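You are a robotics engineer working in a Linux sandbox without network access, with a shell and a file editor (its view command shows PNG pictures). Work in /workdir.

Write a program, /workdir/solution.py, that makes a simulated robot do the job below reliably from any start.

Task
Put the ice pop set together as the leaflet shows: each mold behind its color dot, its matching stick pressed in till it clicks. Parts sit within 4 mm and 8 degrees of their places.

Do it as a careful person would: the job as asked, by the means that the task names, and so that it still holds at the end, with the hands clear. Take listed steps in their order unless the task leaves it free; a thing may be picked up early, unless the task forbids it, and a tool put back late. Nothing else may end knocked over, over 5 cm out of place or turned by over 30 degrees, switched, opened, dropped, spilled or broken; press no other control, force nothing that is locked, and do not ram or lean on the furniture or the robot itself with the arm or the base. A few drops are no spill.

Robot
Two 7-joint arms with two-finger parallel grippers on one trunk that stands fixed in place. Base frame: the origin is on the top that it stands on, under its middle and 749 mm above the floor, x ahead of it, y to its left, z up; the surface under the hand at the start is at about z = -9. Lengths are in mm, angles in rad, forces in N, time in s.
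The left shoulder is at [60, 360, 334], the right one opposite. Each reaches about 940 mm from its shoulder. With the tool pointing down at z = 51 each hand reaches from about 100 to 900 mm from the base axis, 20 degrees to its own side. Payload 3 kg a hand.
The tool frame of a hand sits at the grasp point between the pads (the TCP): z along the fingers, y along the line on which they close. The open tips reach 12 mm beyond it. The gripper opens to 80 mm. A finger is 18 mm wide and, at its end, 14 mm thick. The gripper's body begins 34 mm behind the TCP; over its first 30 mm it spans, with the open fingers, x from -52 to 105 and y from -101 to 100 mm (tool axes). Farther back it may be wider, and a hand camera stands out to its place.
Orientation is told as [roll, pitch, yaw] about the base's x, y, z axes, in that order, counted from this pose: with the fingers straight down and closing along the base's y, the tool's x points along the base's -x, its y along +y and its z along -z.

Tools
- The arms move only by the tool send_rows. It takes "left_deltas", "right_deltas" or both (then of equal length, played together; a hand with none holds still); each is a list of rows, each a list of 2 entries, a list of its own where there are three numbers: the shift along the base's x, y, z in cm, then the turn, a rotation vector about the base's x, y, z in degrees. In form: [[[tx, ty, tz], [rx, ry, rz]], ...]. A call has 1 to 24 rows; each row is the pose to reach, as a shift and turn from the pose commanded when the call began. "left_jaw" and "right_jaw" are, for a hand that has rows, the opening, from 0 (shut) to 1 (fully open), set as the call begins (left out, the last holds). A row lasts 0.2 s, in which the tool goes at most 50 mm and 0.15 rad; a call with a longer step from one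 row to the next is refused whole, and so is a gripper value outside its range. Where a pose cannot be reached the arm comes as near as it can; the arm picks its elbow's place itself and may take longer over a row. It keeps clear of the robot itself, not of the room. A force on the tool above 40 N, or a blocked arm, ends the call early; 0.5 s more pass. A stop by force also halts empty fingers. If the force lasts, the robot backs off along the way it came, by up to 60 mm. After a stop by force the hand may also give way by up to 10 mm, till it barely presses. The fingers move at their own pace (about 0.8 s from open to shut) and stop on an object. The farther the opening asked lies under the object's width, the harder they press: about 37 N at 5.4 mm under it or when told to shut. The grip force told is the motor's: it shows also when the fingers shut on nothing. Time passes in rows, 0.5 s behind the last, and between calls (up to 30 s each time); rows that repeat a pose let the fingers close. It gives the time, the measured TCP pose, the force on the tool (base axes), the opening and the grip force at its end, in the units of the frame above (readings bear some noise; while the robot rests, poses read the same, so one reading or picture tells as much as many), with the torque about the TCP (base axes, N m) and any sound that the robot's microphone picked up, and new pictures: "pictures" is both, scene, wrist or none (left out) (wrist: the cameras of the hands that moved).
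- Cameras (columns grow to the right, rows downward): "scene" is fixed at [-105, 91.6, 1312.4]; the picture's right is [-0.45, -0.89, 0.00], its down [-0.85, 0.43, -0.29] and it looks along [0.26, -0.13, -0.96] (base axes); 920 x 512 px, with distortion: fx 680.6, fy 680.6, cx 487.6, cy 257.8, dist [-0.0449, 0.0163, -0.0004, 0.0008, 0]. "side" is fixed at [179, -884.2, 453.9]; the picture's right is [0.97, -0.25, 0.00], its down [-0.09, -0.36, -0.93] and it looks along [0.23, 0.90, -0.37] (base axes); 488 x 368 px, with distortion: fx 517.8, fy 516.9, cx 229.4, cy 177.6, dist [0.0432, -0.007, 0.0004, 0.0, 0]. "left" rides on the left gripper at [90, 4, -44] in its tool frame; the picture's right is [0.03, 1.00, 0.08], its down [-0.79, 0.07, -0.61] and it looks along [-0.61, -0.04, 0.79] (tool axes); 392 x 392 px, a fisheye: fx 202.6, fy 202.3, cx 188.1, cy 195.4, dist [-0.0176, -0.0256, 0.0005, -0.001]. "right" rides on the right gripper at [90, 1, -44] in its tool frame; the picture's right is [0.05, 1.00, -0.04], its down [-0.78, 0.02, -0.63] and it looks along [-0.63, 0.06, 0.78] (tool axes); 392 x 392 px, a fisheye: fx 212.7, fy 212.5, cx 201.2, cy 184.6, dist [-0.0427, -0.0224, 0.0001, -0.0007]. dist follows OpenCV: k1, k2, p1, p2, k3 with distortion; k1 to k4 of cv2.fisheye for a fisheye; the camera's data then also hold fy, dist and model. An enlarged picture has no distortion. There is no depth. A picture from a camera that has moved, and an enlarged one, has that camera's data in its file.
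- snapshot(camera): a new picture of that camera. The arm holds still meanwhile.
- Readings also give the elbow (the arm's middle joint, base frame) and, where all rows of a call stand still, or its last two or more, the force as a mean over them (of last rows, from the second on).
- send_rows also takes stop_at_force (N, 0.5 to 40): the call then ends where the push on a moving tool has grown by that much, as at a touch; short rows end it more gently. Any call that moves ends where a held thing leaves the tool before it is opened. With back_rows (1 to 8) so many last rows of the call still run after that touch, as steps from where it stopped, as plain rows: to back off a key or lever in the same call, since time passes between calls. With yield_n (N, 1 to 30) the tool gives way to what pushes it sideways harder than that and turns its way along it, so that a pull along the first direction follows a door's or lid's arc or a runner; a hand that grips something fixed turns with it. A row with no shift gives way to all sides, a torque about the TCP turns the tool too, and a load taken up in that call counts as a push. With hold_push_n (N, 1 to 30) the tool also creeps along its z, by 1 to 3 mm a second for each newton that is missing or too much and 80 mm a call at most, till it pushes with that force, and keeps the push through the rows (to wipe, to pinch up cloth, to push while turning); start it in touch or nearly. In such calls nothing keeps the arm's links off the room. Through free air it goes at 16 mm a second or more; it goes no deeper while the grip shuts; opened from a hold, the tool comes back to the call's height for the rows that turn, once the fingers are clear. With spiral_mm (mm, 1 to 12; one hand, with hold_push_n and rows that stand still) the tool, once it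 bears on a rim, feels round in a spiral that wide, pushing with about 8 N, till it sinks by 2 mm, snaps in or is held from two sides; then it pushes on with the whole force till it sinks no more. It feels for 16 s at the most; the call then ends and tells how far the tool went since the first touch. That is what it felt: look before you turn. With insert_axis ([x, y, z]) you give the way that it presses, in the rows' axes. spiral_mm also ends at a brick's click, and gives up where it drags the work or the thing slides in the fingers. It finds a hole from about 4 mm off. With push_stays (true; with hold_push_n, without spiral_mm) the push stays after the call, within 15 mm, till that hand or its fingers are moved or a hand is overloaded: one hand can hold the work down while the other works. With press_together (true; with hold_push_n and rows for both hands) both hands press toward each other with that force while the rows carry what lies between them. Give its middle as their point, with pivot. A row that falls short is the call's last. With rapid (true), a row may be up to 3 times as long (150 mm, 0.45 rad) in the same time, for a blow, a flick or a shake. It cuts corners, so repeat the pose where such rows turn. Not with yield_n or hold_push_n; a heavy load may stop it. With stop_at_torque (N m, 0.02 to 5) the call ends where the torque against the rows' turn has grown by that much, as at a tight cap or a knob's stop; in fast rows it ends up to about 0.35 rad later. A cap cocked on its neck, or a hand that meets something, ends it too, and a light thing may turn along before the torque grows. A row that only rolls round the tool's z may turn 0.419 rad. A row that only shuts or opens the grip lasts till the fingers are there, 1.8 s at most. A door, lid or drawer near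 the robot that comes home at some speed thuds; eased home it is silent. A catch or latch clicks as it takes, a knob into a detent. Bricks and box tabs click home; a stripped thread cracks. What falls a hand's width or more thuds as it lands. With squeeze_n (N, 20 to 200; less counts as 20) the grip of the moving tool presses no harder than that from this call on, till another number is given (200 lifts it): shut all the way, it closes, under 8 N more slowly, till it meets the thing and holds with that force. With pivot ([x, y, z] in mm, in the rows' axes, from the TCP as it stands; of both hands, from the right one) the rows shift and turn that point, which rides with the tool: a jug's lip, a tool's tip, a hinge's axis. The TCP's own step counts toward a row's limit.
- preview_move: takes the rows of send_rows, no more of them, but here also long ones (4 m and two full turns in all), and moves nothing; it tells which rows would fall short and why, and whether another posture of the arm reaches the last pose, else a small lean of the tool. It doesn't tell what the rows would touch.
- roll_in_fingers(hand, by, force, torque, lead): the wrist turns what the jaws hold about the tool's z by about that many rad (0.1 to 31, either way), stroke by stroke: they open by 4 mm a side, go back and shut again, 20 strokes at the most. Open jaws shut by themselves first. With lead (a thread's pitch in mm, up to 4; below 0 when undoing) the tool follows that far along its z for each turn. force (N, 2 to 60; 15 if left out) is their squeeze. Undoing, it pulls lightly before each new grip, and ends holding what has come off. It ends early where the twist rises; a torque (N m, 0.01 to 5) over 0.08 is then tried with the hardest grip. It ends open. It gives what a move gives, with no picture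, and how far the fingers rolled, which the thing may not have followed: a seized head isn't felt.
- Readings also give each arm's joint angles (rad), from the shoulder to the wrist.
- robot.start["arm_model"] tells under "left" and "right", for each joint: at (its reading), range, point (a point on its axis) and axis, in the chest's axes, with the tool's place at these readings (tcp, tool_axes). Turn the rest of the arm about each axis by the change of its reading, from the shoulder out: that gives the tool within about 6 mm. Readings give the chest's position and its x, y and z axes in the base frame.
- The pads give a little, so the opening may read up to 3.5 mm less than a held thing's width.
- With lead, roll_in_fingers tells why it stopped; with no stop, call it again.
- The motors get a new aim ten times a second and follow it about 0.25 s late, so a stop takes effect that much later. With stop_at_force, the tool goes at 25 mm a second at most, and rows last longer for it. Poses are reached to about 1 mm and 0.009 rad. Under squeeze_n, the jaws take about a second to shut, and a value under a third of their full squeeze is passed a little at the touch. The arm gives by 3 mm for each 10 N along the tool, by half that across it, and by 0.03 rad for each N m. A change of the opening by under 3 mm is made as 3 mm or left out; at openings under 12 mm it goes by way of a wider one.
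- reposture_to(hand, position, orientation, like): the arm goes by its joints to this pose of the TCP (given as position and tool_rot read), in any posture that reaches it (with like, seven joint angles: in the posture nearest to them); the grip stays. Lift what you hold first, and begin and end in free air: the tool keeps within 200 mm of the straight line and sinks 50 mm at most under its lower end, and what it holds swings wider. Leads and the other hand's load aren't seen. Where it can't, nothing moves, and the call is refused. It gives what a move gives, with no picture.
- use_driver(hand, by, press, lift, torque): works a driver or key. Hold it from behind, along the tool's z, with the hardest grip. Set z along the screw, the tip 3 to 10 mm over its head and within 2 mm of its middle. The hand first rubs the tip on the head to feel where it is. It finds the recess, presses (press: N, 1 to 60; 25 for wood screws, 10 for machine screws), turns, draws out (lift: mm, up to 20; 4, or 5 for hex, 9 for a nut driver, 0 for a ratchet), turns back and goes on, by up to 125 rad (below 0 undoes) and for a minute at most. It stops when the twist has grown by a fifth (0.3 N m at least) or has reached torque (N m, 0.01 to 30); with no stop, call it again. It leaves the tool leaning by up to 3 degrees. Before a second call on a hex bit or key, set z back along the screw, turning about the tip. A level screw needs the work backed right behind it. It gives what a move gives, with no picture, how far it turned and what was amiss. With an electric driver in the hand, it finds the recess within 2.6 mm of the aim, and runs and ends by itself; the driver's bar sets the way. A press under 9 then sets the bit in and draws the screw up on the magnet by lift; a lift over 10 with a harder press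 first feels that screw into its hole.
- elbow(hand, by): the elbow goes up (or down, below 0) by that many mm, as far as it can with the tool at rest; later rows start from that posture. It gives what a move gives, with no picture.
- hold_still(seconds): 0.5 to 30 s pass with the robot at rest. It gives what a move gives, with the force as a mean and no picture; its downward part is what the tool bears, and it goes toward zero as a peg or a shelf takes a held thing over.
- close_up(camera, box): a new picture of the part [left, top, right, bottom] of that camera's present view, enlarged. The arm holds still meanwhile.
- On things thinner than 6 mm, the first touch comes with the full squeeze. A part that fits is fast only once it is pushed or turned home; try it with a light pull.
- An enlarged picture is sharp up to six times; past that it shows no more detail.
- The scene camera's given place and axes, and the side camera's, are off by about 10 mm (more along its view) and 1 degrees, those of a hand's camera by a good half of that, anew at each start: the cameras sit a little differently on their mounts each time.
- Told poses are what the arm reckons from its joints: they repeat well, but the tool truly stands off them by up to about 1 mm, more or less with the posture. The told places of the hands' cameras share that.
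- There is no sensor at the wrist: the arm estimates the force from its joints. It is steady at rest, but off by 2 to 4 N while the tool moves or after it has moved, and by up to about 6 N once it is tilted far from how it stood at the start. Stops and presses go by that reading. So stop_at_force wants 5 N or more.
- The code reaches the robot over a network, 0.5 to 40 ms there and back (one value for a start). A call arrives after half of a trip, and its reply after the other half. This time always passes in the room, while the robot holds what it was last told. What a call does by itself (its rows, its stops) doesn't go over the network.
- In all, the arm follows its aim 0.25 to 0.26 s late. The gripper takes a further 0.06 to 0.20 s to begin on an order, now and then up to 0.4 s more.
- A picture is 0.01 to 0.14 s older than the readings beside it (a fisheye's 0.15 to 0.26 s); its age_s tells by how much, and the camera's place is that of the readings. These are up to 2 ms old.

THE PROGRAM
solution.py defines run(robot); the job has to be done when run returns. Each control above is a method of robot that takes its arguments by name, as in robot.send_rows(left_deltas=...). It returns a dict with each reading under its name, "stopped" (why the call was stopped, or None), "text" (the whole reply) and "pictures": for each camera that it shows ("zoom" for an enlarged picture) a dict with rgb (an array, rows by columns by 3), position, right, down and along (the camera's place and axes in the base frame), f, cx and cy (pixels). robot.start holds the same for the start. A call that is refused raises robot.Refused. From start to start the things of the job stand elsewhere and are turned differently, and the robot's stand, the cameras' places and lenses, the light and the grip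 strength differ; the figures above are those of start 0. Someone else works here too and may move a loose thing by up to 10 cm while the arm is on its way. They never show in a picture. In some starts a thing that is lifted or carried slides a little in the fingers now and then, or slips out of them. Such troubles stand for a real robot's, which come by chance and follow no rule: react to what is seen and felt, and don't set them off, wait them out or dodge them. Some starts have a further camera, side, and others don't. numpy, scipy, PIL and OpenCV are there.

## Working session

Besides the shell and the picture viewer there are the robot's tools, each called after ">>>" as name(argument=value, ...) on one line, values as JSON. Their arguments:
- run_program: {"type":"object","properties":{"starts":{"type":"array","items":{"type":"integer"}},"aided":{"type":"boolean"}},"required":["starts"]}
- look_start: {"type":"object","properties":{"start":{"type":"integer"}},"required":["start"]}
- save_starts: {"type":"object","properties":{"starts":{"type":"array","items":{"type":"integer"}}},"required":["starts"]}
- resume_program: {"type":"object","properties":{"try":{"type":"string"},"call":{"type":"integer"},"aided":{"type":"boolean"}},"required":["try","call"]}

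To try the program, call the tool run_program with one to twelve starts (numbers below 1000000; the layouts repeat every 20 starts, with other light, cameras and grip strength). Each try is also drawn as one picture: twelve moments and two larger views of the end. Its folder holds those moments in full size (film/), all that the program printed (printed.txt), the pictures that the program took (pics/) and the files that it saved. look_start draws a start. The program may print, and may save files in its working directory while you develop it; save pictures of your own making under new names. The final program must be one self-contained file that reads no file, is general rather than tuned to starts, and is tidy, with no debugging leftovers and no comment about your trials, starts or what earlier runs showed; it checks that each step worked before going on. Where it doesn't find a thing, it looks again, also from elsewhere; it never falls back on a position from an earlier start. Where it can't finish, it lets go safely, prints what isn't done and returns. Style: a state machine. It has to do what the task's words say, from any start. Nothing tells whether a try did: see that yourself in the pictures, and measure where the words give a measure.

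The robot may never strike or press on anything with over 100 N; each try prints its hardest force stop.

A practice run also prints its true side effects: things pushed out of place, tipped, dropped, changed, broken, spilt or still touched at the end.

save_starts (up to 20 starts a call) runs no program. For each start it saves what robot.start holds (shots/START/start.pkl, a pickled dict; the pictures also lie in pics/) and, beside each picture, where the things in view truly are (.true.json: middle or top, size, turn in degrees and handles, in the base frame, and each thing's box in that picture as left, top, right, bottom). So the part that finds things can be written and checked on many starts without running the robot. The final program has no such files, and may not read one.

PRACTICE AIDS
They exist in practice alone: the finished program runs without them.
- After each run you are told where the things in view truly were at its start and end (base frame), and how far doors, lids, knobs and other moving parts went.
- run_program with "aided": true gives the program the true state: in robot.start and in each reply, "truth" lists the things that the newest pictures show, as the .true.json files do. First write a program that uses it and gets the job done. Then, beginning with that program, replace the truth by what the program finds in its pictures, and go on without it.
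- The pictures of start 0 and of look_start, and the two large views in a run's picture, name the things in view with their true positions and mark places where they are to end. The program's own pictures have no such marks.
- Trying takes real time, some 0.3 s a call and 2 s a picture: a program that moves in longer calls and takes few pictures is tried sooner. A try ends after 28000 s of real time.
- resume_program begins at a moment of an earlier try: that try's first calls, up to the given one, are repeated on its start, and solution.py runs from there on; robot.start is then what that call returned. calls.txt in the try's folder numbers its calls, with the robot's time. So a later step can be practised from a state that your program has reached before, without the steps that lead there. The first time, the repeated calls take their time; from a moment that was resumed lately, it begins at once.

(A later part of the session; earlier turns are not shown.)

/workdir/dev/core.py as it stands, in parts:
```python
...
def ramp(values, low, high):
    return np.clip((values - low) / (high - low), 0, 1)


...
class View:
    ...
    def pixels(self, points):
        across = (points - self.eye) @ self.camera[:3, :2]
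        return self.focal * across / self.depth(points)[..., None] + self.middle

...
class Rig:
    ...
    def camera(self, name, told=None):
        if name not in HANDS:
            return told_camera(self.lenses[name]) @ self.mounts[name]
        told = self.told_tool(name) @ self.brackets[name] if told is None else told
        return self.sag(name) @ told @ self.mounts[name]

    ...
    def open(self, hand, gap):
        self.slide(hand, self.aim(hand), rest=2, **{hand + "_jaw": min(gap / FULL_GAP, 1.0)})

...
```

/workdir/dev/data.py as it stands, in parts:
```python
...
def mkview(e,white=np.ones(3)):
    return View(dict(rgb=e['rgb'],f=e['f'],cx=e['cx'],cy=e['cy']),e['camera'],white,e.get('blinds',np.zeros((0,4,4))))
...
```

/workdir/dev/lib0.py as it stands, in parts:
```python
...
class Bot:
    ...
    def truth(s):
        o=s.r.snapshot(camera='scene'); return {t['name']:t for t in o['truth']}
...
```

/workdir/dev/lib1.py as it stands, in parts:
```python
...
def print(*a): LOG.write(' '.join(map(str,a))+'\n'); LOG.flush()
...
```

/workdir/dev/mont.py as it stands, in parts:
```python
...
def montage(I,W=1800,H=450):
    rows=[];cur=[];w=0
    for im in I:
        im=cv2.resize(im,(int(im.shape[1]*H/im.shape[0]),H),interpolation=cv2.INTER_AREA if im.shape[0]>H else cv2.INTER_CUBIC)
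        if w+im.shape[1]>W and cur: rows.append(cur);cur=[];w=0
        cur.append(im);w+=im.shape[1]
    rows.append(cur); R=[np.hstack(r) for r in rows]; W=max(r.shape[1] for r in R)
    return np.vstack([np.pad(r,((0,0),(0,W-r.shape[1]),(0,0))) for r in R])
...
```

```bash
cd /workdir && cat dev/src/d_view.py dev/src/e_stand.py dev/src/h_rig.py
```

```text
# ---------------------------------------------------------------- pictures

def told_camera(picture):
    return pose(np.column_stack([picture["right"], picture["down"], picture["along"]]), picture["position"])


def raw_pixels(lens, local):
    """Where points given in a camera's frame fall in its plain picture."""
    radius = np.maximum(norm(local[:, :2], axis=1), 1e-9)
    angle = np.minimum(np.arctan2(radius, local[:, 2]), 1.1)
    ideal = angle if lens.get("model") == "fisheye" else np.tan(angle)
    k1, k2 = lens.get("dist", (0, 0))[:2]
    bent = ideal * (1 + k1 * ideal ** 2 + k2 * ideal ** 4)
    return local[:, :2] * (lens["f"] * bent / radius)[:, None] + (lens["cx"], lens["cy"])


def sample(image, pixels):
    """Values of an image at a 2-D array of pixel positions."""
    return cv2.remap(image, pixels.astype(np.float32), None, cv2.INTER_LINEAR, borderMode=cv2.BORDER_REPLICATE)


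def ramp(values, low, high):
    return np.clip((values - low) / (high - low), 0, 1)


def hue_gap(hue, other):
    return abs((hue - other + 180) % 360 - 180)


class View:
    """An enlarged picture with its camera's pose, and the bits of the robot that may be in the way."""

    def __init__(self, picture, camera, white, blinds):
        self.rgb = (picture["rgb"] / white).astype(np.float32)
        self.hsv = cv2.cvtColor(cv2.GaussianBlur(self.rgb, (0, 0), 0.8), cv2.COLOR_RGB2HSV)
        self.focal, self.middle = picture["f"], np.array([picture["cx"], picture["cy"]])
        self.camera, self.blinds = camera, blinds

    @property
    def eye(self):
        return self.camera[:3, 3]

    def depth(self, points):
        return np.maximum((points - self.eye) @ self.camera[:3, 2], 1.0)

    def pixels(self, points):
        across = (points - self.eye) @ self.camera[:3, :2]
        return self.focal * across / self.depth(points)[..., None] + self.middle

    def covers(self, pixels, border=2):
        return ((pixels >= border) & (pixels < np.array(self.rgb.shape[1::-1]) - 1 - border)).all(-1)

    def rays(self, pixels):
        return (pixels - self.middle) / self.focal @ self.camera[:3, :2].T + self.camera[:3, 2]

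    def on_level(self, pixels, z):
        rays = self.rays(pixels)
        return self.eye + rays * (z - self.eye[2]) / rays[..., 2:]


# ---------------------------------------------------------------- finding the stand

def find_dots(view, centre, reach):
    """Round color dots on white, on the level of `centre` and within reach of it: places, hues, whites."""
    pitch = 0.5
    span = np.arange(-reach, reach, pitch)
    places = (grid(span, span, [0]) + centre).reshape(len(span), len(span), 3)
    pixels = view.pixels(places)
    top = cv2.GaussianBlur(sample(view.rgb, pixels), (0, 0), 1.0) + 1
    white = cv2.morphologyEx(top, cv2.MORPH_CLOSE, np.ones((33, 33), np.uint8))
    ink = (1 - (top / white).min(2)) * view.covers(pixels)
    _, labels, stats, middles = cv2.connectedComponentsWithStats((ink > 0.36).astype(np.uint8))
    radius, half = DOT_RADIUS / pitch, 18
    offsets = np.moveaxis(np.mgrid[-half:half + 1, -half:half + 1], 0, 2)
    dots = []
    for label in np.nonzero(abs(np.log(stats[:, 4] / (np.pi * radius ** 2) + 1e-9)) < 0.6)[0]:
        column, row = np.round(middles[label]).astype(int)
        window = np.s_[max(row - half, 0):row + half + 1, max(column - half, 0):column + half + 1]
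        if ink[window].shape != offsets.shape[:2] or not view.covers(pixels[window], 0).all():
            continue
        own = np.sqrt(stats[label, 4] / np.pi)
        away = norm(offsets + (row, column) - middles[label, ::-1], axis=2)
        paper = np.median(top[window][(away > own + 2) & (away < own + 5)], axis=0)
        tint = np.median(top[window][away < 0.6 * own], axis=0) / paper
        hue, saturation, _ = cv2.cvtColor(tint[None, None].astype(np.float32), cv2.COLOR_RGB2HSV)[0, 0]
        if (labels[window][away < own] == label).mean() < 0.9 or saturation < 0.3:
            continue
        weight = ramp(ink[window] / (1 - tint.min()), 0.25, 0.75) * (away < own + 3)
        dots.append((np.tensordot(weight, places[window]) / weight.sum(), hue, paper))
    return [np.array(column) for column in zip(*dots)] if dots else [np.zeros((0, 3)), np.zeros(0), np.zeros((0, 3))]


def lay_over(model, seen):
    """The level pose and the scale that bring model points onto seen ones."""
    a, b = [(p - p.mean(0)) @ (1, 1j, 0) for p in (model, seen)]
    factor = np.vdot(a, b) / np.vdot(a, a)
    frame = turn(Z, np.degrees(np.angle(factor)))
    return shift(*(seen.mean(0) - carry(frame, model.mean(0) * abs(factor)))) @ frame, abs(factor)


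@dataclass
class Sighting:
    """The stand's dots in one view, in the order of its slots."""
    view: View
    slots: np.ndarray
    places: np.ndarray
    hues: np.ndarray
    white: np.ndarray

    def __post_init__(self):
        self.pixels = self.view.pixels(self.places)


def sight_stand(view, centre, reach, hues=None):
    """Finds the stand's pattern of dots.  With their hues known, four of the six will do."""
    places, seen_hues, whites = find_dots(view, centre, reach)
    best, best_score = None, -np.inf
    for pair in itertools.permutations(range(len(places)), 2):
        for slots in ([0, 1], [1, 2], [3, 4], [4, 5]):
            frame, scale = lay_over(DOTS[slots], places[list(pair)])
            if not 0.8 < scale < 1.2:
                continue
            gaps = norm(carry(frame, DOTS * scale)[:, None] - places, axis=2)
            nearest, found = gaps.argmin(1), gaps.min(1) < 5
            if hues is not None:
                found &= hue_gap(seen_hues[nearest], hues) < 20
            if found.sum() < (6 if hues is None else 4):
                continue
            nearest = nearest[found]
            white = np.median(whites[nearest], axis=0)
            plate = sample(view.rgb, view.pixels(carry(frame, PLATE_SPOTS * scale))[None])[0]
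            score = found.sum() - np.minimum(abs(np.log((plate + 1) / white)).max(1), 0.5).mean()
            if score > best_score:
                best_score = score
                best = Sighting(view, np.nonzero(found)[0], places[nearest], seen_hues[nearest], white / white.mean())
    return best


def name_colors(hues):
    names = list(HUES)
    _, order = linear_sum_assignment(hue_gap(hues[:, None], np.array([HUES[name] for name in names])) ** 2)
    return [names[k] for k in order]


def calibrate(shots, stand, scale):
    """Adjusts camera mounts, joint offsets and the stand together so that all sightings agree.

    A shot is (camera's name, the arm's twists or None, sighting).
    """
    cameras = ("scene",) + HANDS
    spread = np.r_[8, 8, 15, [0.015] * 3, ([4] * 3 + [0.008] * 3) * 2, [0.0012] * 14]

    def unpack(x):
        errors = x[5:] * spread
        return (stand @ flat_pose(*x[:4]), scale + x[4] / 100,
                dict(zip(cameras, map(nudge, errors[:18].reshape(3, 6)))), dict(zip(HANDS, errors[18:].reshape(2, 7))))

    def misses(x):
        frame, size, mounts, offsets = unpack(x)
        out = []
        for name, twists, seen in shots:
            camera = seen.view.camera @ mounts[name]
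            if twists is not None:
                camera = nudge(twists @ offsets[name]) @ camera
            local = carry(inv(camera) @ frame, DOTS[seen.slots] * size)
            out.append(local[:, :2] - (seen.pixels - seen.view.middle) / seen.view.focal * local[:, 2:])
        return np.concatenate(out).ravel()

    x = least_squares(lambda x: np.r_[misses(x) / 0.08, x[5:]], np.zeros(5 + len(spread))).x
    return *unpack(x), np.sqrt(np.mean(misses(x) ** 2))


# ---------------------------------------------------------------- driving the robot

class Setback(Exception):
    """A step didn't work out; the text says how."""


class Rig:
    """The robot's controls in terms of calibrated poses."""

    def __init__(self, robot):
        self.robot = robot
        self.reading = dict(robot.start)
        chest = pose(np.transpose(self.reading["chest axes"]), self.reading["chest position"])
        self.arms = {hand: Arm(self.reading["arm_model"][hand], chest, SIDE[hand]) for hand in HANDS}
        self.lenses = {name: self.reading["pictures"].get(name) or robot.snapshot(camera=name)["pictures"][name]
                       for name in ("scene",) + HANDS}
        self.aims = {hand: self.told_tool(hand) for hand in HANDS}
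        self.brackets = {hand: inv(self.aims[hand]) @ told_camera(self.lenses[hand]) for hand in HANDS}
        self.forget_calibration()

    def forget_calibration(self):
        self.mounts = {name: np.eye(4) for name in self.lenses}
        self.whites = {name: np.ones(3) for name in self.lenses}
        self.offsets = {hand: np.zeros(7) for hand in HANDS}

    def posture(self, hand):
        return np.array(self.reading[hand + "_joint angles"])

    def gap(self, hand):
        return self.reading[hand + "_finger_gap"]

    def force(self, hand):
        return np.array(self.reading[hand + "_wrist_force"])

    def told_tool(self, hand):
        axes = Rotation.from_euler("xyz", self.reading[hand + "_tool_rot"]).as_matrix()
        return pose(axes, self.reading[hand + "_position"]) @ DOWN

    def twists(self, hand, posture=None):
        return self.arms[hand].twists((self.posture(hand) if posture is None else posture)[None])[0][0]

    def sag(self, hand, posture=None):
        """What turns a told pose of this arm into the true one."""
        return nudge(self.twists(hand, posture) @ self.offsets[hand])

    def tool(self, hand):
        return self.sag(hand) @ self.told_tool(hand)

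    def camera(self, name, told=None):
        if name not in HANDS:
            return told_camera(self.lenses[name]) @ self.mounts[name]
        told = self.told_tool(name) @ self.brackets[name] if told is None else told
        return self.sag(name) @ told @ self.mounts[name]

    def look(self, name, points, margin=0.0):
        """An enlarged picture of the points and a margin round them."""
        lens = self.lenses[name]
        local = carry(inv(self.camera(name)), points).reshape(-1, 1, 3) + margin * np.array([X, -X, Y, -Y])
        pixels = raw_pixels(lens, local.reshape(-1, 3))
        size = np.array(lens["rgb"].shape[1::-1])
        low = np.clip(pixels.min(0), 0, size - 30)
        high = np.clip(pixels.max(0), low + 30, size)
        picture = self.robot.close_up(camera=name, box=[int(v) for v in (*low, *high)])["pictures"]["zoom"]
        blinds = joined(put(self.tool(hand), joined([finger_boxes(self.gap(hand)), PALM])) for hand in HANDS)
        return View(picture, self.camera(name, told_camera(picture)), self.whites[name], blinds)

    def note(self, hand, aim, reply):
        self.reading.update(reply)
        slack = 2.5 + 0.35 * norm(self.force(hand))
        reached = not reply["stopped"] and within(aim, self.told_tool(hand), slack, 3)
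        self.aims[hand] = aim if reached else self.told_tool(hand)
        return reached

    def rows(self, hand, aim, pace):
        travel = (aim - self.aims[hand])[:3, 3]
        swing = np.degrees(spin(aim @ inv(self.aims[hand])))
        count = int(np.clip(np.ceil(max(norm(travel) / pace, norm(swing) / 7)), 1, 18))
        return [[(travel * k / count / 10).tolist(), (swing * k / count).tolist()] for k in range(1, count + 1)]

    def slide(self, hand, goal, pace=30.0, rest=0, **options):
        """Moves the tool straight to a pose, by `pace` a row, and rests there.  Tells whether it got there."""
        aim = inv(self.sag(hand)) @ goal
        rows = self.rows(hand, aim, pace)
        return self.note(hand, aim, self.robot.send_rows(**{hand + "_deltas": rows + rows[-1:] * rest}, **options))

    def aim(self, hand):
        return self.sag(hand) @ self.aims[hand]

    def settle(self, hand):
        self.slide(hand, self.aim(hand), rest=1)

    def open(self, hand, gap):
        self.slide(hand, self.aim(hand), rest=2, **{hand + "_jaw": min(gap / FULL_GAP, 1.0)})

    def shut(self, hand, squeeze):
        self.slide(hand, self.aim(hand), rest=4, squeeze_n=squeeze, **{hand + "_jaw": 0.0})

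    def swing(self, hand, goal, posture):
        """Moves the arm by its joints to a pose.  Tells whether it got there."""
        aim = inv(self.sag(hand, posture)) @ goal
        angles = Rotation.from_matrix((aim @ DOWN)[:3, :3]).as_euler("xyz")
        return self.note(hand, aim, self.robot.reposture_to(
            hand=hand, position=aim[:3, 3].tolist(), orientation=angles.tolist(), like=posture.tolist()))

    def clicked(self):
        """Whether the microphone picked up a catch in the last move."""
        heard = [line for line in self.reading["text"].splitlines() if line.startswith("heard")]
        return any(word in line for line in heard for word in ("snap", "click"))
```

```bash
cd /workdir && cat dev/t_survey.py dev/data.py dev/mont.py dev/showlog.py; cat dev/lib0.py dev/lib1.py | head -250
```

```text
import pickle
def run(robot):
    rig=Rig(robot); out=[]
    def go(h,g):
        arm=rig.arms[h]; S=arm.seeds(g); q,ok=arm.solve(np.array([g]*len(S)),S,40); q=q[ok]
        if not len(q): print('noik'); return False
        q=q[np.argmin(arm.strain(q))]
        try: rig.swing(h,g,q)
        except robot.Refused as e: print(e); return False
        rig.settle(h); return True
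    def rec(name,v,tag): out.append(dict(rgb=v.rgb.astype('u1'),f=v.focal,cx=v.middle[0],cy=v.middle[1],camera=v.camera,name=name,tag=tag,twists=rig.twists(name) if name in HANDS else None)); return v
    park=lambda h: shift(250,SIDE[h]*640,330)@turn(Z,SIDE[h]*40)@DOWN
    for h in HANDS:
        T=rig.tool(h); T[2,3]=max(T[2,3],340); rig.slide(h,T); go(h,park(h))
    for y in (300,-300,0): v=rec('scene',rig.look('scene',grid((90,560),(y-250,y+250),[30])),y)
    rec('scene',rig.look('scene',np.r_[grid((100,750),(-520,520),[0]),grid([700],(-300,300),[260])]),'all')
    pickle.dump(robot.snapshot(camera='scene')['truth'],open('truth.pkl','wb'))
    seen=sight_stand(v,np.array([320,0,42.]),280); S=lay_over(DOTS,seen.places)[0][:3,3]
    for h in HANDS:
        s=SIDE[h]
        for yaw,roll,pitch,b in [(50,0,0,40),(0,0,30,35),(0,35,0,30),(-75,0,0,40),(-90,35,0,18)]:
            R=turn(X,-s*roll)@turn(Y,pitch)@turn(Z,s*yaw)@DOWN
            g=shift(*(S-carry(R,rig.brackets[h][:3,3]+250*np.array([-np.sin(np.radians(b)),0,np.cos(np.radians(b))]))))@R
            if go(h,g): rec(h,rig.look(h,[S],110),'cal')
        go(h,park(h))
    pickle.dump(out,open('views.pkl','wb'))
import sys,pickle,time,glob; sys.path.insert(0,'/workdir/dev')
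from core import *
from mont import montage
np.set_printoptions(precision=2,suppress=True,linewidth=160)
def mkview(e,white=np.ones(3)):
    return View(dict(rgb=e['rgb'],f=e['f'],cx=e['cx'],cy=e['cy']),e['camera'],white,e.get('blinds',np.zeros((0,4,4))))
def survey(run):
    E=pickle.load(open(run+'/views.pkl','rb')); T={t['name']:t for t in pickle.load(open(run+'/truth.pkl','rb'))}
    seen=sight_stand(mkview(E[2]),np.array([320,0,42.]),280); S,sc=lay_over(DOTS,seen.places); shots=[('scene',None,seen)]
    for e in E[4:]:
        r=sight_stand(mkview(e),S[:3,3],150,seen.hues)
        if r: shots.append((e['name'],e['twists'],r))
    return E,T,shots,calibrate(shots,S,sc)
if __name__=='__main__':
  for run in sorted(glob.glob('runs/010_*')):
    t=time.time(); E,T,shots,(S,sc,M,O,rms)=survey(run); st=T['ice pop stand']
    print(run,[n[0]+str(len(s.slots)) for n,_,s in shots],len(E)-4,'err',S[:3,3]-[*st['centre'][:2],st['foot_top_z'][1]],round(np.degrees(spin(S)[2])-st['yaw'],1),'sc',round(sc,4),np.array(st['size'])/sc,np.array(T['red ice pop mold']['size'])/sc,np.array(T['red ice pop stick']['size'])/sc,'rms',round(rms,3))
    pickle.dump((S,sc,M,O,{n:s.white for n,_,s in shots},shots[0][2].hues),open(run+'/cal.pkl','wb'))
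import cv2,sys,numpy as np
def montage(I,W=1800,H=450):
    rows=[];cur=[];w=0
    for im in I:
        im=cv2.resize(im,(int(im.shape[1]*H/im.shape[0]),H),interpolation=cv2.INTER_AREA if im.shape[0]>H else cv2.INTER_CUBIC)
        if w+im.shape[1]>W and cur: rows.append(cur);cur=[];w=0
        cur.append(im);w+=im.shape[1]
    rows.append(cur); R=[np.hstack(r) for r in rows]; W=max(r.shape[1] for r in R)
    return np.vstack([np.pad(r,((0,0),(0,W-r.shape[1]),(0,0))) for r in R])
if __name__=='__main__':
    H=int(sys.argv[1]); I=[]
    for f in sys.argv[2:]:
        im=cv2.imread(f); cv2.putText(im,f.split('/')[-1][:-4],(3,14),0,0.5,(255,255,255),1); I.append(im)
    cv2.imwrite('/workdir/dev/v.jpg',montage(I,H=H),[1,90])
import sys,pickle,cv2,numpy as np
sys.path.insert(0,'/workdir/dev'); from mont import montage
L=pickle.load(open(sys.argv[1]+'/log.pkl','rb')); H=int(sys.argv[2])
idx=eval(sys.argv[3]) if len(sys.argv)>3 else range(len(L))
I=[]
for i in idx:
    im=L[i]['pic']['rgb'][:,:,::-1].copy(); cv2.putText(im,f"{i} {L[i]['cam']} {L[i]['tag']}",(3,14),0,0.5,(255,255,255),1); I.append(im)
cv2.imwrite('/workdir/dev/v.jpg',montage(I,H=H),[1,90])
import numpy as np, cv2, pickle, time
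from scipy.spatial.transform import Rotation as Rot
np.set_printoptions(precision=2,suppress=True,linewidth=150)
R0=np.diag([-1.,1,-1])
def unit(v): v=np.array(v,float); return v/np.linalg.norm(v)
def frame(z,x):
    z=unit(z); x=np.array(x,float); x=unit(x-z*(x@z)); return np.c_[x,np.cross(z,x),z]
def rz(a): return Rot.from_euler('z',a,degrees=True).as_matrix()
def proj(p,X):
    d=np.atleast_2d(X)-p['position']; c=np.c_[d@p['right'],d@p['down'],d@p['along']]
    fy=p.get('fy',p['f'])
    if p.get('model')=='fisheye':
        r=np.hypot(c[:,0],c[:,1])+1e-9; t=np.arctan2(r,c[:,2]); k=p['dist']
        s=t*(1+k[0]*t**2+k[1]*t**4+k[2]*t**6+k[3]*t**8)/r; x,y=c[:,0]*s,c[:,1]*s
    else:
        x,y=c[:,0]/c[:,2],c[:,1]/c[:,2]
        if 'dist' in p:
            k1,k2,p1,p2,k3=p['dist']; r2=x*x+y*y; g=1+k1*r2+k2*r2**2+k3*r2**3
            x,y=x*g+2*p1*x*y+p2*(r2+2*x*x),y*g+p1*(r2+2*y*y)+2*p2*x*y
    return np.c_[p['cx']+p['f']*x,p['cy']+fy*y]
class Bot:
    def __init__(s,robot):
        s.r=robot; s.last=dict(robot.start); s.cams=dict(robot.start.get('pictures',{})); s.log=[]
        for c in ('scene','left','right'):
            if c not in s.cams: s.cams[c]=robot.snapshot(camera=c)['pictures'][c]
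        s.upd(robot.hold_still(seconds=0.5))
        s.mount={}
        for h in('left','right'):
            p,R=s.pose(h); c=s.cams[h]
            s.mount[h]=(R.T@(c['position']-p),R.T@np.c_[c['right'],c['down'],c['along']])
    def upd(s,o):
        s.last.update(o); return o
    def truth(s):
        o=s.r.snapshot(camera='scene'); return {t['name']:t for t in o['truth']}
    def pose(s,h): return np.array(s.last[h+'_position']),Rot.from_euler('xyz',s.last[h+'_tool_rot']).as_matrix()@R0
    def cam(s,c):
        p=dict(s.cams[c])
        if c in s.mount:
            t,R=s.pose(c); p['position']=t+R@s.mount[c][0]; p['right'],p['down'],p['along']=(R@s.mount[c][1]).T
        return p
    def move(s,step=45,jaw={},verbose=False,**kw):
        goals={h:kw.pop(h) for h in('left','right') if h in kw}
        while True:
            D={};n=1
            for h,(p,R) in goals.items():
                p0,Rc=s.pose(h); D[h]=(np.array(p)-p0,Rot.from_matrix(R@Rc.T).as_rotvec())
                n=max(n,int(np.ceil(max(np.linalg.norm(D[h][0])/step,np.linalg.norm(D[h][1])/0.14))))
            a={h+'_deltas':[[list(d*i/n/10),list(np.degrees(w)*i/n)] for i in range(1,min(n,22)+1)] for h,(d,w) in D.items()}
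            for h,g in jaw.items(): a[h+'_jaw']=g/80
            o=s.upd(s.r.send_rows(**a,**kw))
            if verbose: print(o['text'])
            if o['stopped']: print('STOPPED',o['stopped'])
            if n<=22 or o['stopped']: break
        for h,(p,R) in goals.items():
            p0,Rc=s.pose(h); print(o['t'],h,'err',p0-p,np.degrees(Rot.from_matrix(Rc@R.T).as_rotvec()),'q',np.array(o[h+'_joint angles']),'gap',o[h+'_finger_gap'],'F',o[h+'_wrist_force'])
        return o
    def zoom(s,c,X,r,tag=''):
        p=s.cam(c); (u,v),=proj(p,X); k=r*p['f']/np.linalg.norm(np.array(X)-p['position']); h,w=p['rgb'].shape[:2]
        kx=k*w/h
        o=s.r.close_up(camera=c,box=[int(max(0,u-kx)),int(max(0,v-k)),int(min(w,u+kx)),int(min(h,v+k))])
        z=o['pictures']['zoom']; s.log.append(dict(cam=c,tag=tag,pic=z,poses={h:s.pose(h) for h in s.mount},gaps={h:s.last[h+'_finger_gap'] for h in s.mount},truth=o.get('truth')))
        return z
    def snap(s,c,tag=''):
        o=s.r.snapshot(camera=c); z=o['pictures'][c]; s.log.append(dict(cam=c,tag=tag,pic=z,poses={h:s.pose(h) for h in s.mount},gaps={h:s.last[h+'_finger_gap'] for h in s.mount},truth=o.get('truth')))
        return z
    def save(s): pickle.dump(s.log,open('log.pkl','wb'))
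LOG=open('log.txt','w')
def print(*a): LOG.write(' '.join(map(str,a))+'\n'); LOG.flush()
class Kin:
    def __init__(s,m,chest):
        s.at=np.array(m['at']); s.lo,s.hi=np.array(m['range']).T; s.P=np.array(m['point'])+chest; s.A=np.array([unit(a) for a in m['axis']])
        s.tcp=np.array(m['tcp'])+chest; s.R=np.array(m['tool_axes']).T
    def fk(s,q):
        R=np.eye(3); t=np.zeros(3); P=[];A=[]
        for p,a,d in zip(s.P,s.A,q-s.at):
            P.append(R@p+t);A.append(R@a); Q=Rot.from_rotvec(a*d).as_matrix(); t=t+R@(p-Q@p); R=R@Q
        return np.array(P),np.array(A),R@s.tcp+t,R@s.R
    def ik(s,p,Rg):
        best=None; sg=np.sign(s.A[0,2]); d=np.array(p)-s.P[0]
        for q7 in(-2.8,-0.8,1.2):
            q=np.array([sg*np.arctan2(d[1],d[0]),-0.2,0,2.4,0,0.9,q7])
            for it in range(80):
                P,A,t,R=s.fk(q); J=np.r_[np.cross(A,t-P).T/300,A.T]; e=np.r_[(p-t)/300,Rot.from_matrix(Rg@R.T).as_rotvec()]
                g=np.zeros(7); g[2]=q[2]*0.3; g+=np.maximum(0,q-s.hi+0.3)-np.maximum(0,s.lo+0.3-q)
                Ji=J.T@np.linalg.inv(J@J.T+1e-3*np.eye(6)); dq=Ji@e-(it<70)*(g-Ji@J@g); q=np.clip(q+dq/max(1,abs(dq).max()/0.4),s.lo+.02,s.hi-.02)
            c=np.linalg.norm(e)*1000+abs(q[2])
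            if best is None or c<best[0]: best=(c,q)
        return best[1]
class Bot2(Bot):
    def __init__(s,r):
        Bot.__init__(s,r); s.k={h:Kin(r.start['arm_model'][h],np.array(r.start['chest position'])) for h in s.mount}
    def rep(s,h,tag,p=None,R=None):
        o=s.o; p0,Rc=s.pose(h)
        extra=[l for l in o['text'].split('\n') if not l.startswith(('t:','left_','right_','chest','left joints','right joints'))]
        print(o['t'],tag,h,*(('err',p0-p,np.degrees(Rot.from_matrix(Rc@R.T).as_rotvec())) if p is not None else (p0,)),'gap',o[h+'_finger_gap'],o[h+'_grasp_force'],'F',o[h+'_wrist_force'],o['stopped'] or '',extra or '')
    def upd(s,o): s.last.update(o); s.o=o; return o
    def go(s,h,p,R,tag=''):
        q=s.k[h].ik(np.array(p,float),R)
        try: s.upd(s.r.reposture_to(hand=h,position=[float(v) for v in p],orientation=list(Rot.from_matrix(R@R0).as_euler('xyz')),like=list(q)))
        except s.r.Refused as e: print('REFUSED',e,q,s.last[h+'_joint angles']); return s.line(h,p,R)
        s.rep(h,'go '+tag,p,R); dq=np.array(s.last[h+'_joint angles'])-q
        if abs(dq).max()>0.05: print('   q',q,'dq',dq)
    def line(s,h,p,R=None,tag='',step=40,rest=2,gap=None,**kw):
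        p0,Rc=s.pose(h); R=Rc if R is None else R; p=p0 if p is None else p; d=np.array(p)-p0; w=Rot.from_matrix(R@Rc.T).as_rotvec()
        n=int(max(1,np.ceil(max(np.linalg.norm(d)/step,np.linalg.norm(w)/0.145))))
        rows=[[list(d*min(i,n)/n/10),list(np.degrees(w)*min(i,n)/n)] for i in range(1,n+rest+1)][:24]
        if gap is not None: kw[h+'_jaw']=gap/80
        s.upd(s.r.send_rows(**{h+'_deltas':rows},**kw)); s.rep(h,'line '+tag,p,R)
    def tr(s,n):
        t={t['name']:t for t in s.r.snapshot(camera='side')['truth']}.get(n); print('      TRUTH',n,t and (t['centre'],t['yaw'],t['tilt'],t['foot_top_z'])); return t
def aim(b,h,X,dist,az,el):
    a,e=np.radians([az,el]); v=np.array([np.cos(a)*np.cos(e),np.sin(a)*np.cos(e),np.sin(e)])
    R=rz(az-180)@Rot.from_euler('y',max(el-72,0),degrees=True).as_matrix()@R0
    return np.array(X)+v*dist-R@b.mount[h][0],R
UP=np.array([0,0,1.])
```

```bash
cd /workdir && python3 dev/showlog.py runs/006_start6 300 "range(10,39)" && python3 - <<'E'
import pickle
L=pickle.load(open('runs/006_start6/log.pkl','rb'))
for i,e in enumerate(L): print(i,e['cam'],e['tag'],e['pic']['rgb'].shape,round(e['pic']['f']),list(e.keys()) if i in(0,12) else '', e['truth'] is not None)
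E
```

```text
0 scene survey (512, 920, 3) 681 ['cam', 'tag', 'pic', 'poses', 'gaps', 'truth'] True
1 scene stand (511, 920, 3) 1922  True
2 left stand (392, 392, 3) 300  True
3 left stand (392, 392, 3) 334  True
4 left stand (392, 392, 3) 314  True
5 left stand (392, 392, 3) 335  True
6 right stand (392, 392, 3) 281  True
7 right stand (392, 392, 3) 327  True
8 right stand (392, 392, 3) 306  True
9 right stand (392, 392, 3) 327  True
10 left in hand (392, 392, 3) 128  True
11 left in hand (392, 392, 3) 130  True
12 right offered (392, 392, 3) 497 ['cam', 'tag', 'pic', 'poses', 'gaps', 'truth'] True
13 scene offered (511, 920, 3) 3638  True
14 right both (392, 392, 3) 208  True
15 left taken (392, 392, 3) 365  True
16 right taken (392, 392, 3) 433  True
17 right over (392, 392, 3) 380  True
18 right placed (392, 392, 3) 673  True
19 side placed (372, 488, 3) 2074  True
20 left in hand (392, 392, 3) 128  True
21 left in hand (392, 392, 3) 125  True
22 right offered (392, 392, 3) 500  True
23 scene offered (511, 920, 3) 3638  True
24 right both (392, 392, 3) 208  True
25 left taken (392, 392, 3) 366  True
26 right taken (392, 392, 3) 430  True
27 right over (392, 392, 3) 378  True
28 right placed (392, 392, 3) 679  True
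29 side placed (372, 488, 3) 2106  True
30 right stick (392, 392, 3) 383  True
31 left stick (392, 392, 3) 564  True
32 left stick (392, 392, 3) 1090  True
33 left stick (392, 392, 3) 560  True
34 left stick (392, 392, 3) 1092  True
35 right over (392, 392, 3) 489  True
36 side placed (372, 488, 3) 2055  True
37 right stick (392, 392, 3) 380  True
38 right over (392, 392, 3) 497  True
39 side placed (372, 488, 3) 2102  True
```

View /workdir/dev/v.jpg

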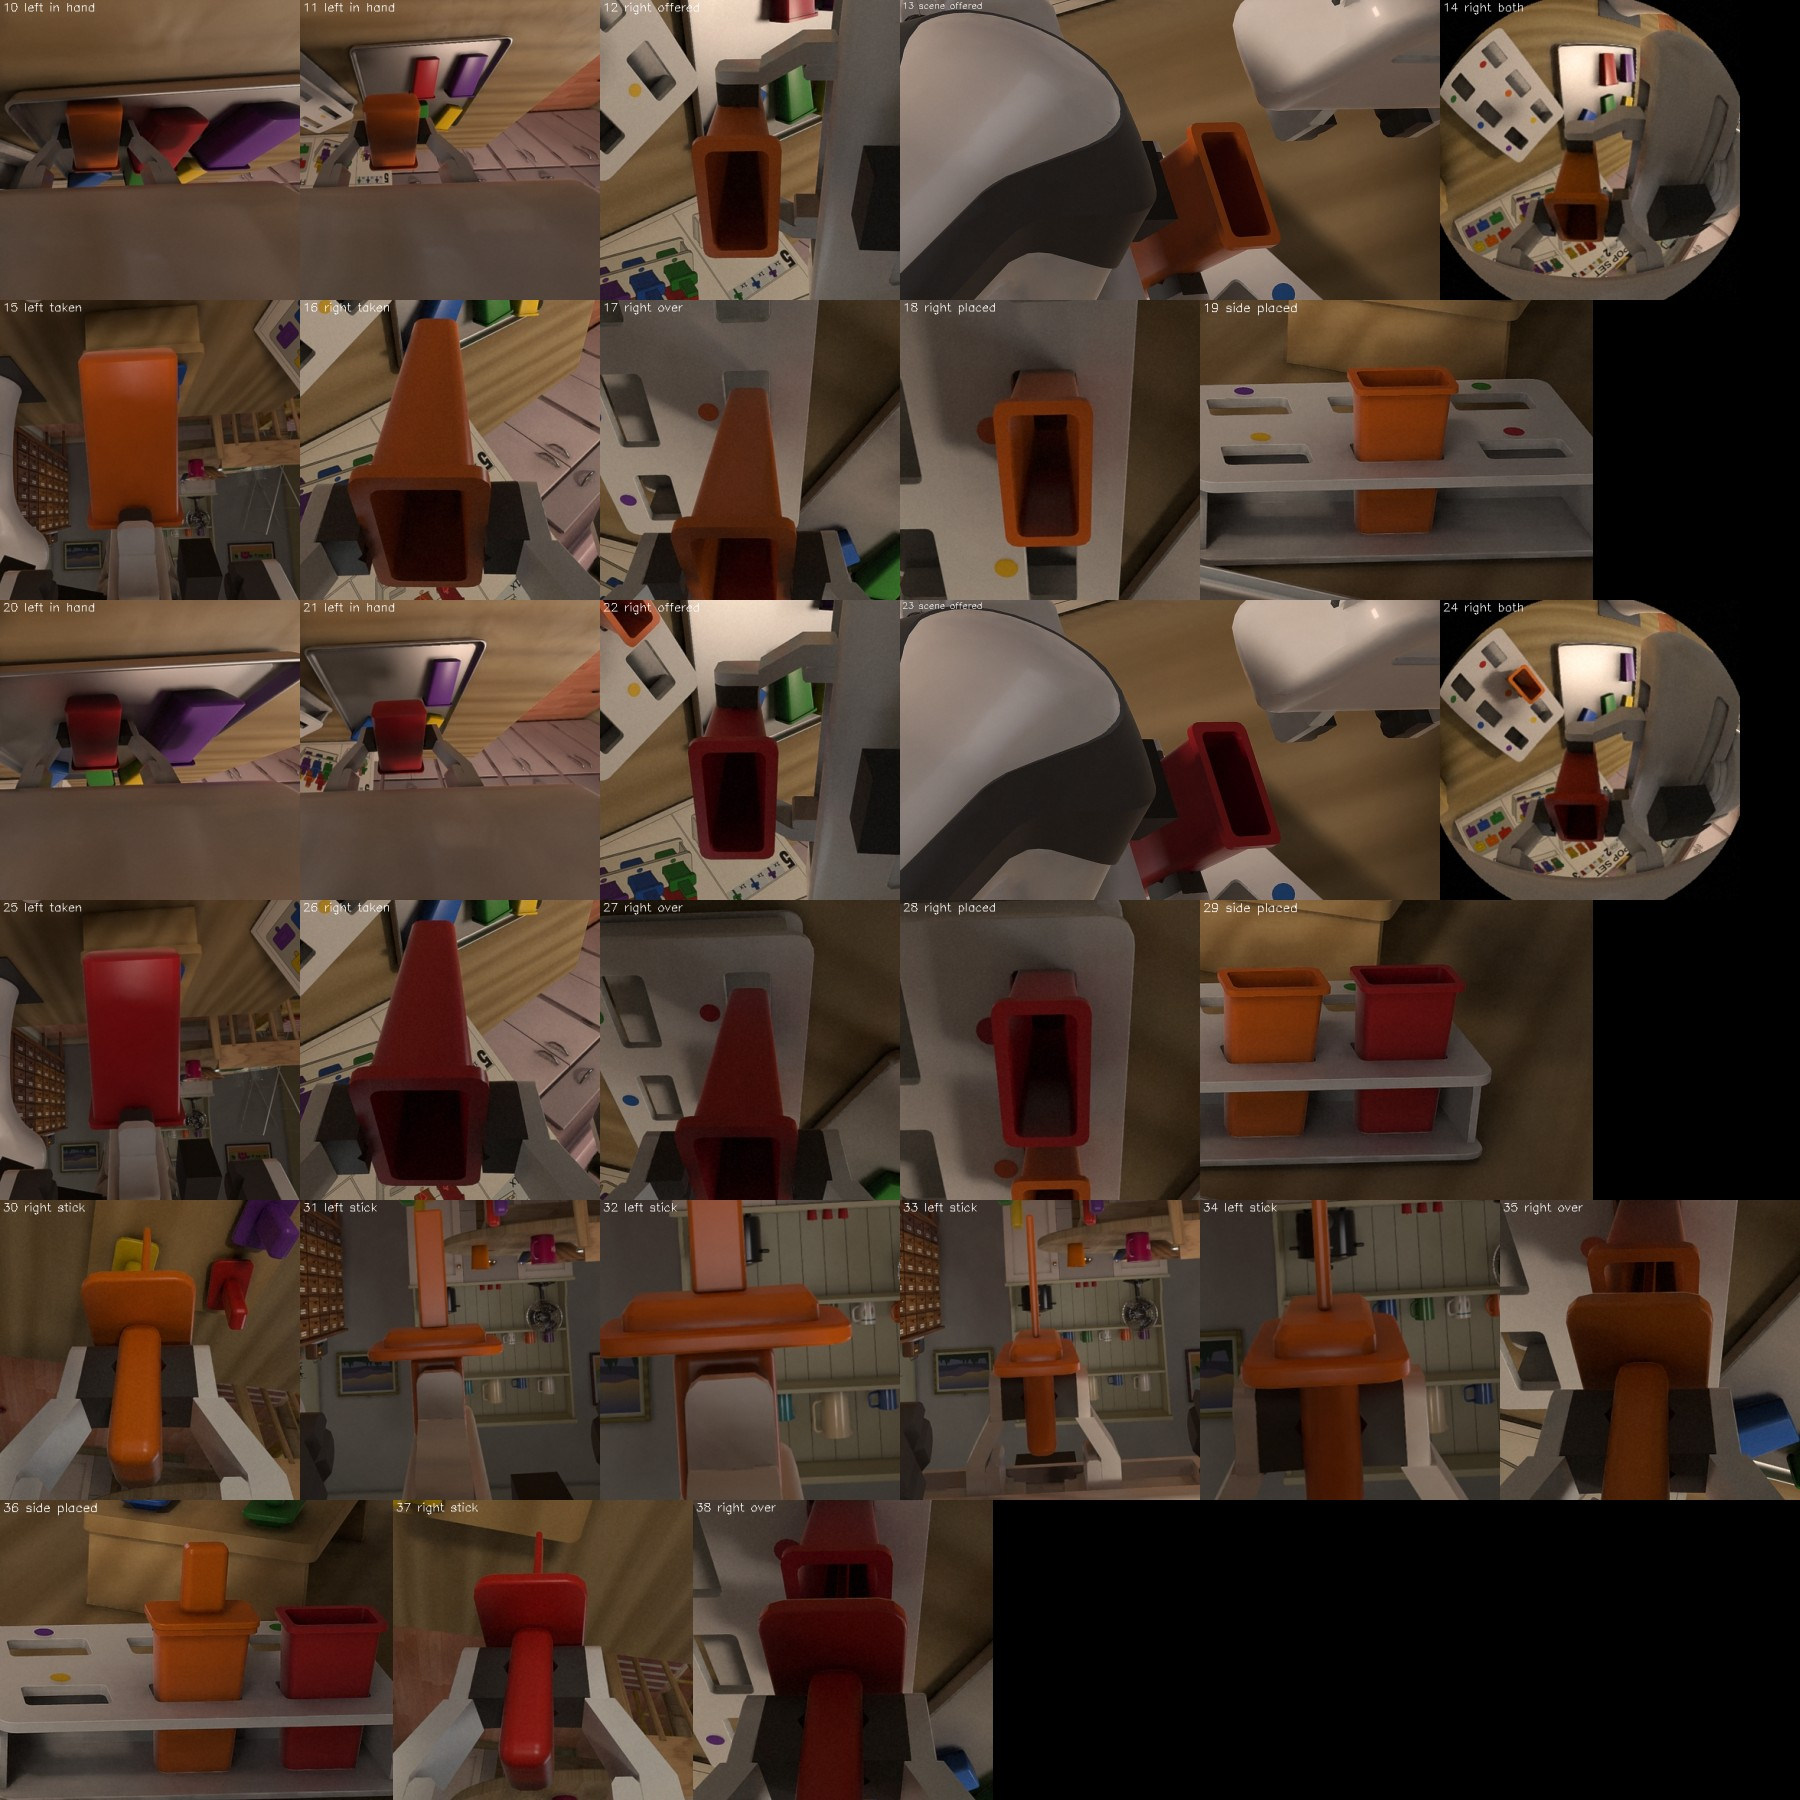

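```bash
cd /workdir && cat > dev/t1.py <<'E'
from data import *
I=[]
for run in sorted(glob.glob('runs/010_*')):
    E=pickle.load(open(run+'/views.pkl','rb'))
    for k in (0,1):
        im=E[k]['rgb'][:,:,::-1].copy(); cv2.putText(im,run[9:],(3,20),0,0.8,(255,255,255),2); I.append(im)
cv2.imwrite('dev/v.jpg',montage(I,W=2000,H=270),[1,90])
print(pickle.load(open(run+'/truth.pkl','rb'))[:7])
E
python3 dev/t1.py
```

```text
[{'name': 'ice pop stand', 'centre': [326.0, 3.0, 19.0], 'size': [223.0, 133.0, 51.0], 'yaw': 179.0, 'tilt': 0, 'foot_top_z': [-6.0, 45.0]}, {'name': 'red ice pop mold', 'centre': [312.0, 272.0, 10.0], 'size': [54.0, 31.0, 87.0], 'yaw': 86.0, 'tilt': 86, 'foot_top_z': [-8.0, 29.0]}, {'name': 'orange ice pop mold', 'centre': [422.0, 333.0, 10.0], 'size': [54.0, 31.0, 87.0], 'yaw': 112.0, 'tilt': 86, 'foot_top_z': [-8.0, 29.0]}, {'name': 'yellow ice pop mold', 'centre': [428.0, 195.0, 10.0], 'size': [54.0, 31.0, 87.0], 'yaw': -90.0, 'tilt': 86, 'foot_top_z': [-8.0, 29.0]}, {'name': 'green ice pop mold', 'centre': [306.0, 175.0, 10.0], 'size': [54.0, 31.0, 87.0], 'yaw': 89.0, 'tilt': 86, 'foot_top_z': [-8.0, 29.0]}, {'name': 'blue ice pop mold', 'centre': [427.0, 264.0, 10.0], 'size': [54.0, 31.0, 87.0], 'yaw': 101.0, 'tilt': 86, 'foot_top_z': [-8.0, 29.0]}, {'name': 'purple ice pop mold', 'centre': [317.0, 350.0, 10.0], 'size': [54.0, 31.0, 87.0], 'yaw': 86.0, 'tilt': 86, 'foot_top_z': [-8.0, 29.0]}]
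```

View /workdir/dev/v.jpg

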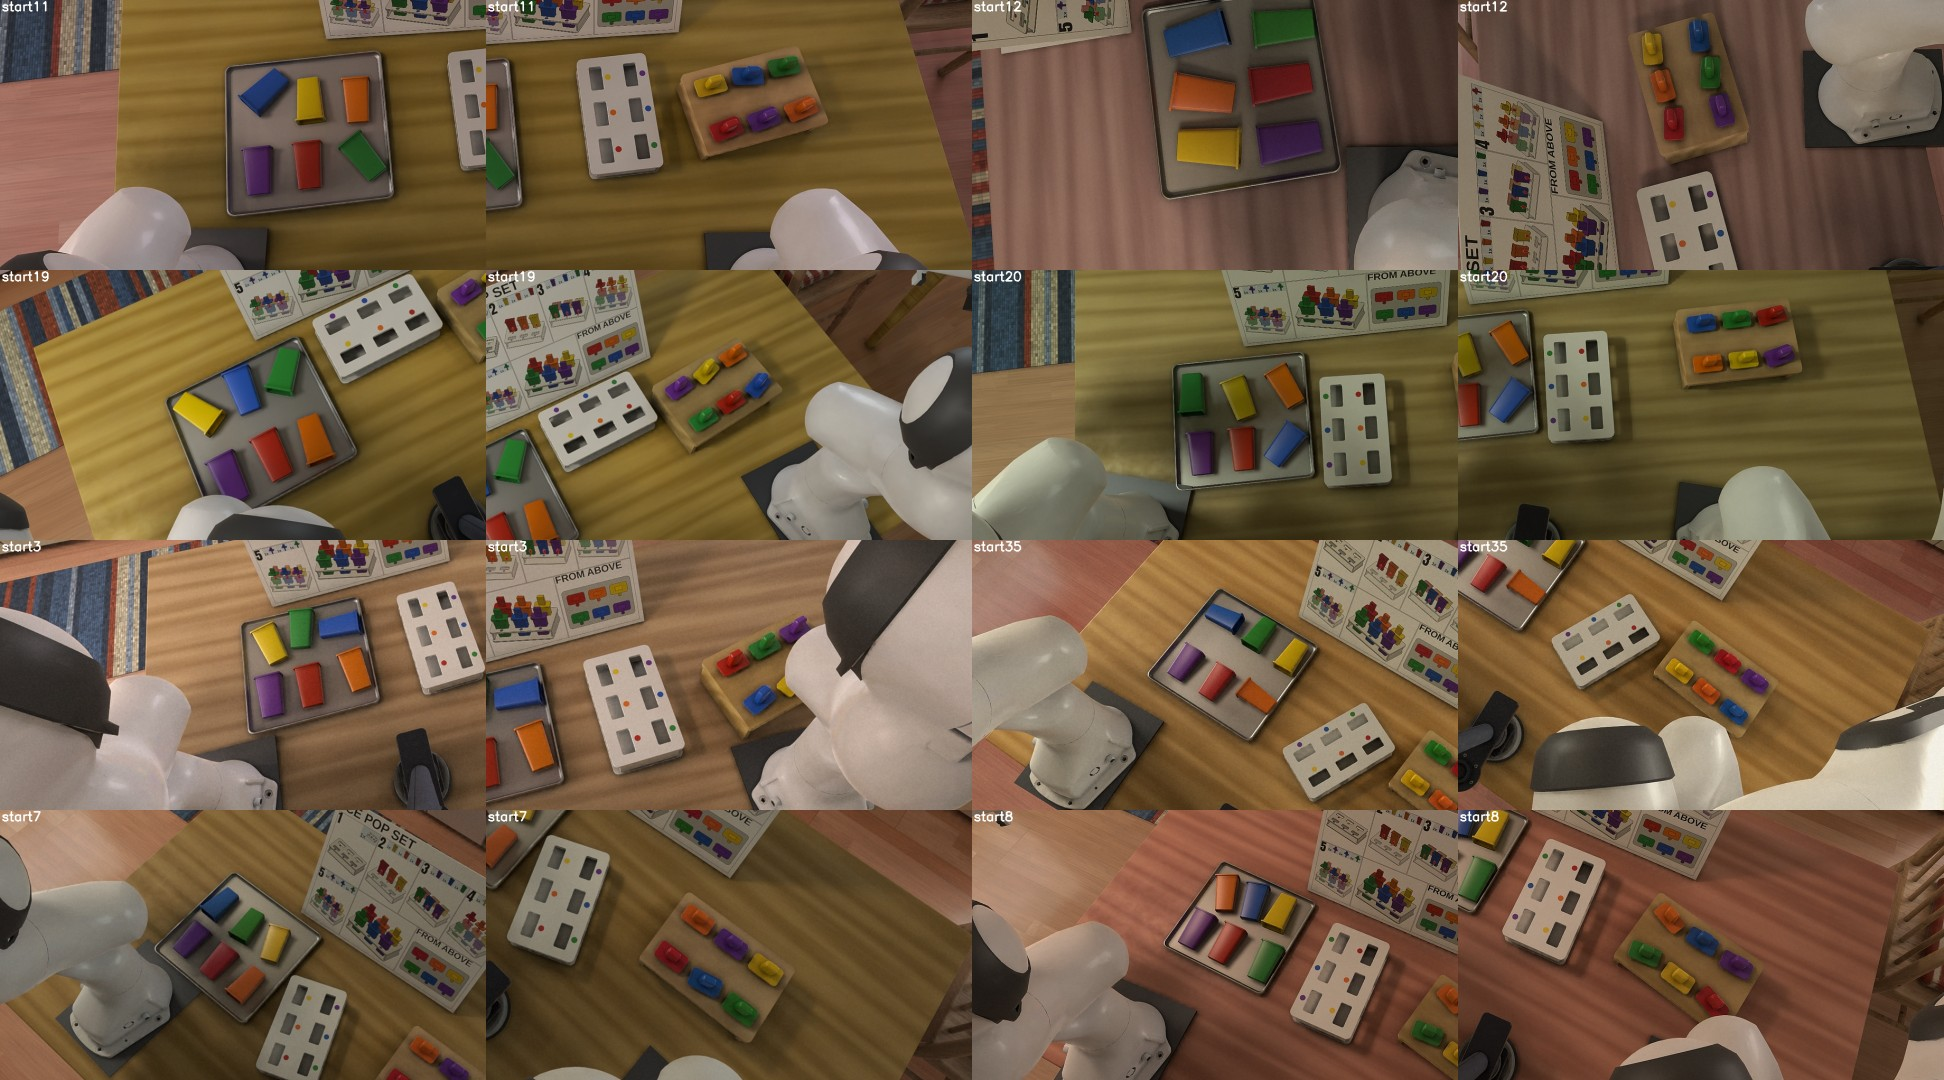

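```bash
cd /workdir && cat > dev/t2.py <<'E'
from data import *
I=[]
for run in sorted(glob.glob('runs/010_*')):
    E=pickle.load(open(run+'/views.pkl','rb')); S,sc,M,O,W,hues=pickle.load(open(run+'/cal.pkl','rb'))
    T={t['name']:t for t in pickle.load(open(run+'/truth.pkl','rb'))}
    print(run,'dots',hues.round(),W['scene'])
    for k,kind in ((0,'mold'),(1,'stick')):
        v=mkview(E[k],W['scene']); v.camera=v.camera@M['scene']; o=[]
        for c in ['yellow','orange','red','purple','blue','green']:
            t=T.get(f'{c} ice pop {kind}')
            if not t: continue
            p=v.pixels(np.array(t['centre'])+Z*14).astype(int)
            w=v.hsv[p[1]-8:p[1]+8,p[0]-8:p[0]+8].reshape(-1,3).copy(); w[:,0]=(w[:,0]+30)%360-30
            o.append('%s %3.0f %.2f %3.0f'%(c[0],*np.median(w,0)))
        print('  ',kind,' | '.join(o))
    b=[t for n,t in T.items() if 'board' in n or 'holder' in n or 'rack' in n]
    for nm,P in (('board',np.array([*b[0]['centre'][:2],b[0]['foot_top_z'][1]])),('table',np.array([b[0]['centre'][0]+130,b[0]['centre'][1]-60,0]))):
        p=v.pixels(P).astype(int); print('  ',nm,np.median(v.hsv[p[1]-8:p[1]+8,p[0]-8:p[0]+8].reshape(-1,3),0),end='')
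    print()
    I.append(cv2.applyColorMap((ramp(v.hsv[...,1],.3,1)*255).astype('u1'),cv2.COLORMAP_TURBO))
print(list(T))
cv2.imwrite('dev/v.jpg',montage(I,W=2000,H=270),[1,90])
E
python3 dev/t2.py
```

```text
runs/010_start11 dots [ 52.  26.   4. 274. 222. 125.] [1.09 0.99 0.92]
   mold y  52 0.94 143 | o  27 0.90 141 | r   6 0.80  98 | p 272 0.59  92 | b 222 0.75 119 | g 126 0.62  77
   stick y  48 0.92 128 | o  24 0.91 125 | r   0 0.76 111 | p 273 0.68  88 | b 220 0.77  82 | g 116 0.69  60
   board [ 34.39   0.43 109.2 ]   table [ 45.49   0.56 110.41]
runs/010_start12 dots [ 48.  21. 354. 271. 217. 117.] [1.11 1.01 0.88]
   mold y  48 0.84 132 | o  22 0.78 128 | r  -3 0.72  82 | p 268 0.62  72 | b 218 0.75 102 | g 120 0.58  70
   stick y  47 0.89 122 | o  23 0.86 122 | r  -2 0.75 104 | p 270 0.63  89 | b 218 0.78  86 | g 116 0.64  73
   board [34.88  0.39 92.35]   table [ 6.45  0.2  96.07]
runs/010_start19 dots [ 52.  27.   5. 274. 222. 126.] [1.07 1.01 0.92]
   mold y  54 0.98 185 | o  29 0.96 140 | r   6 0.81 129 | p 270 0.64  99 | b 223 0.75 165 | g 128 0.69 108
   stick y  52 0.98 134 | o  27 0.99 122 | r   8 0.95 111 | p 273 0.69 100 | b 222 0.81 118 | g 124 0.67  92Traceback (most recent call last):
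  File "/workdir/dev/t2.py", line 17, in <module>
    for nm,P in (('board',np.array([*b[0]['centre'][:2],b[0]['foot_top_z'][1]])),('table',np.array([b[0]['centre'][0]+130,b[0]['centre'][1]-60,0]))):
                                     ~^^^
IndexError: list index out of range
```

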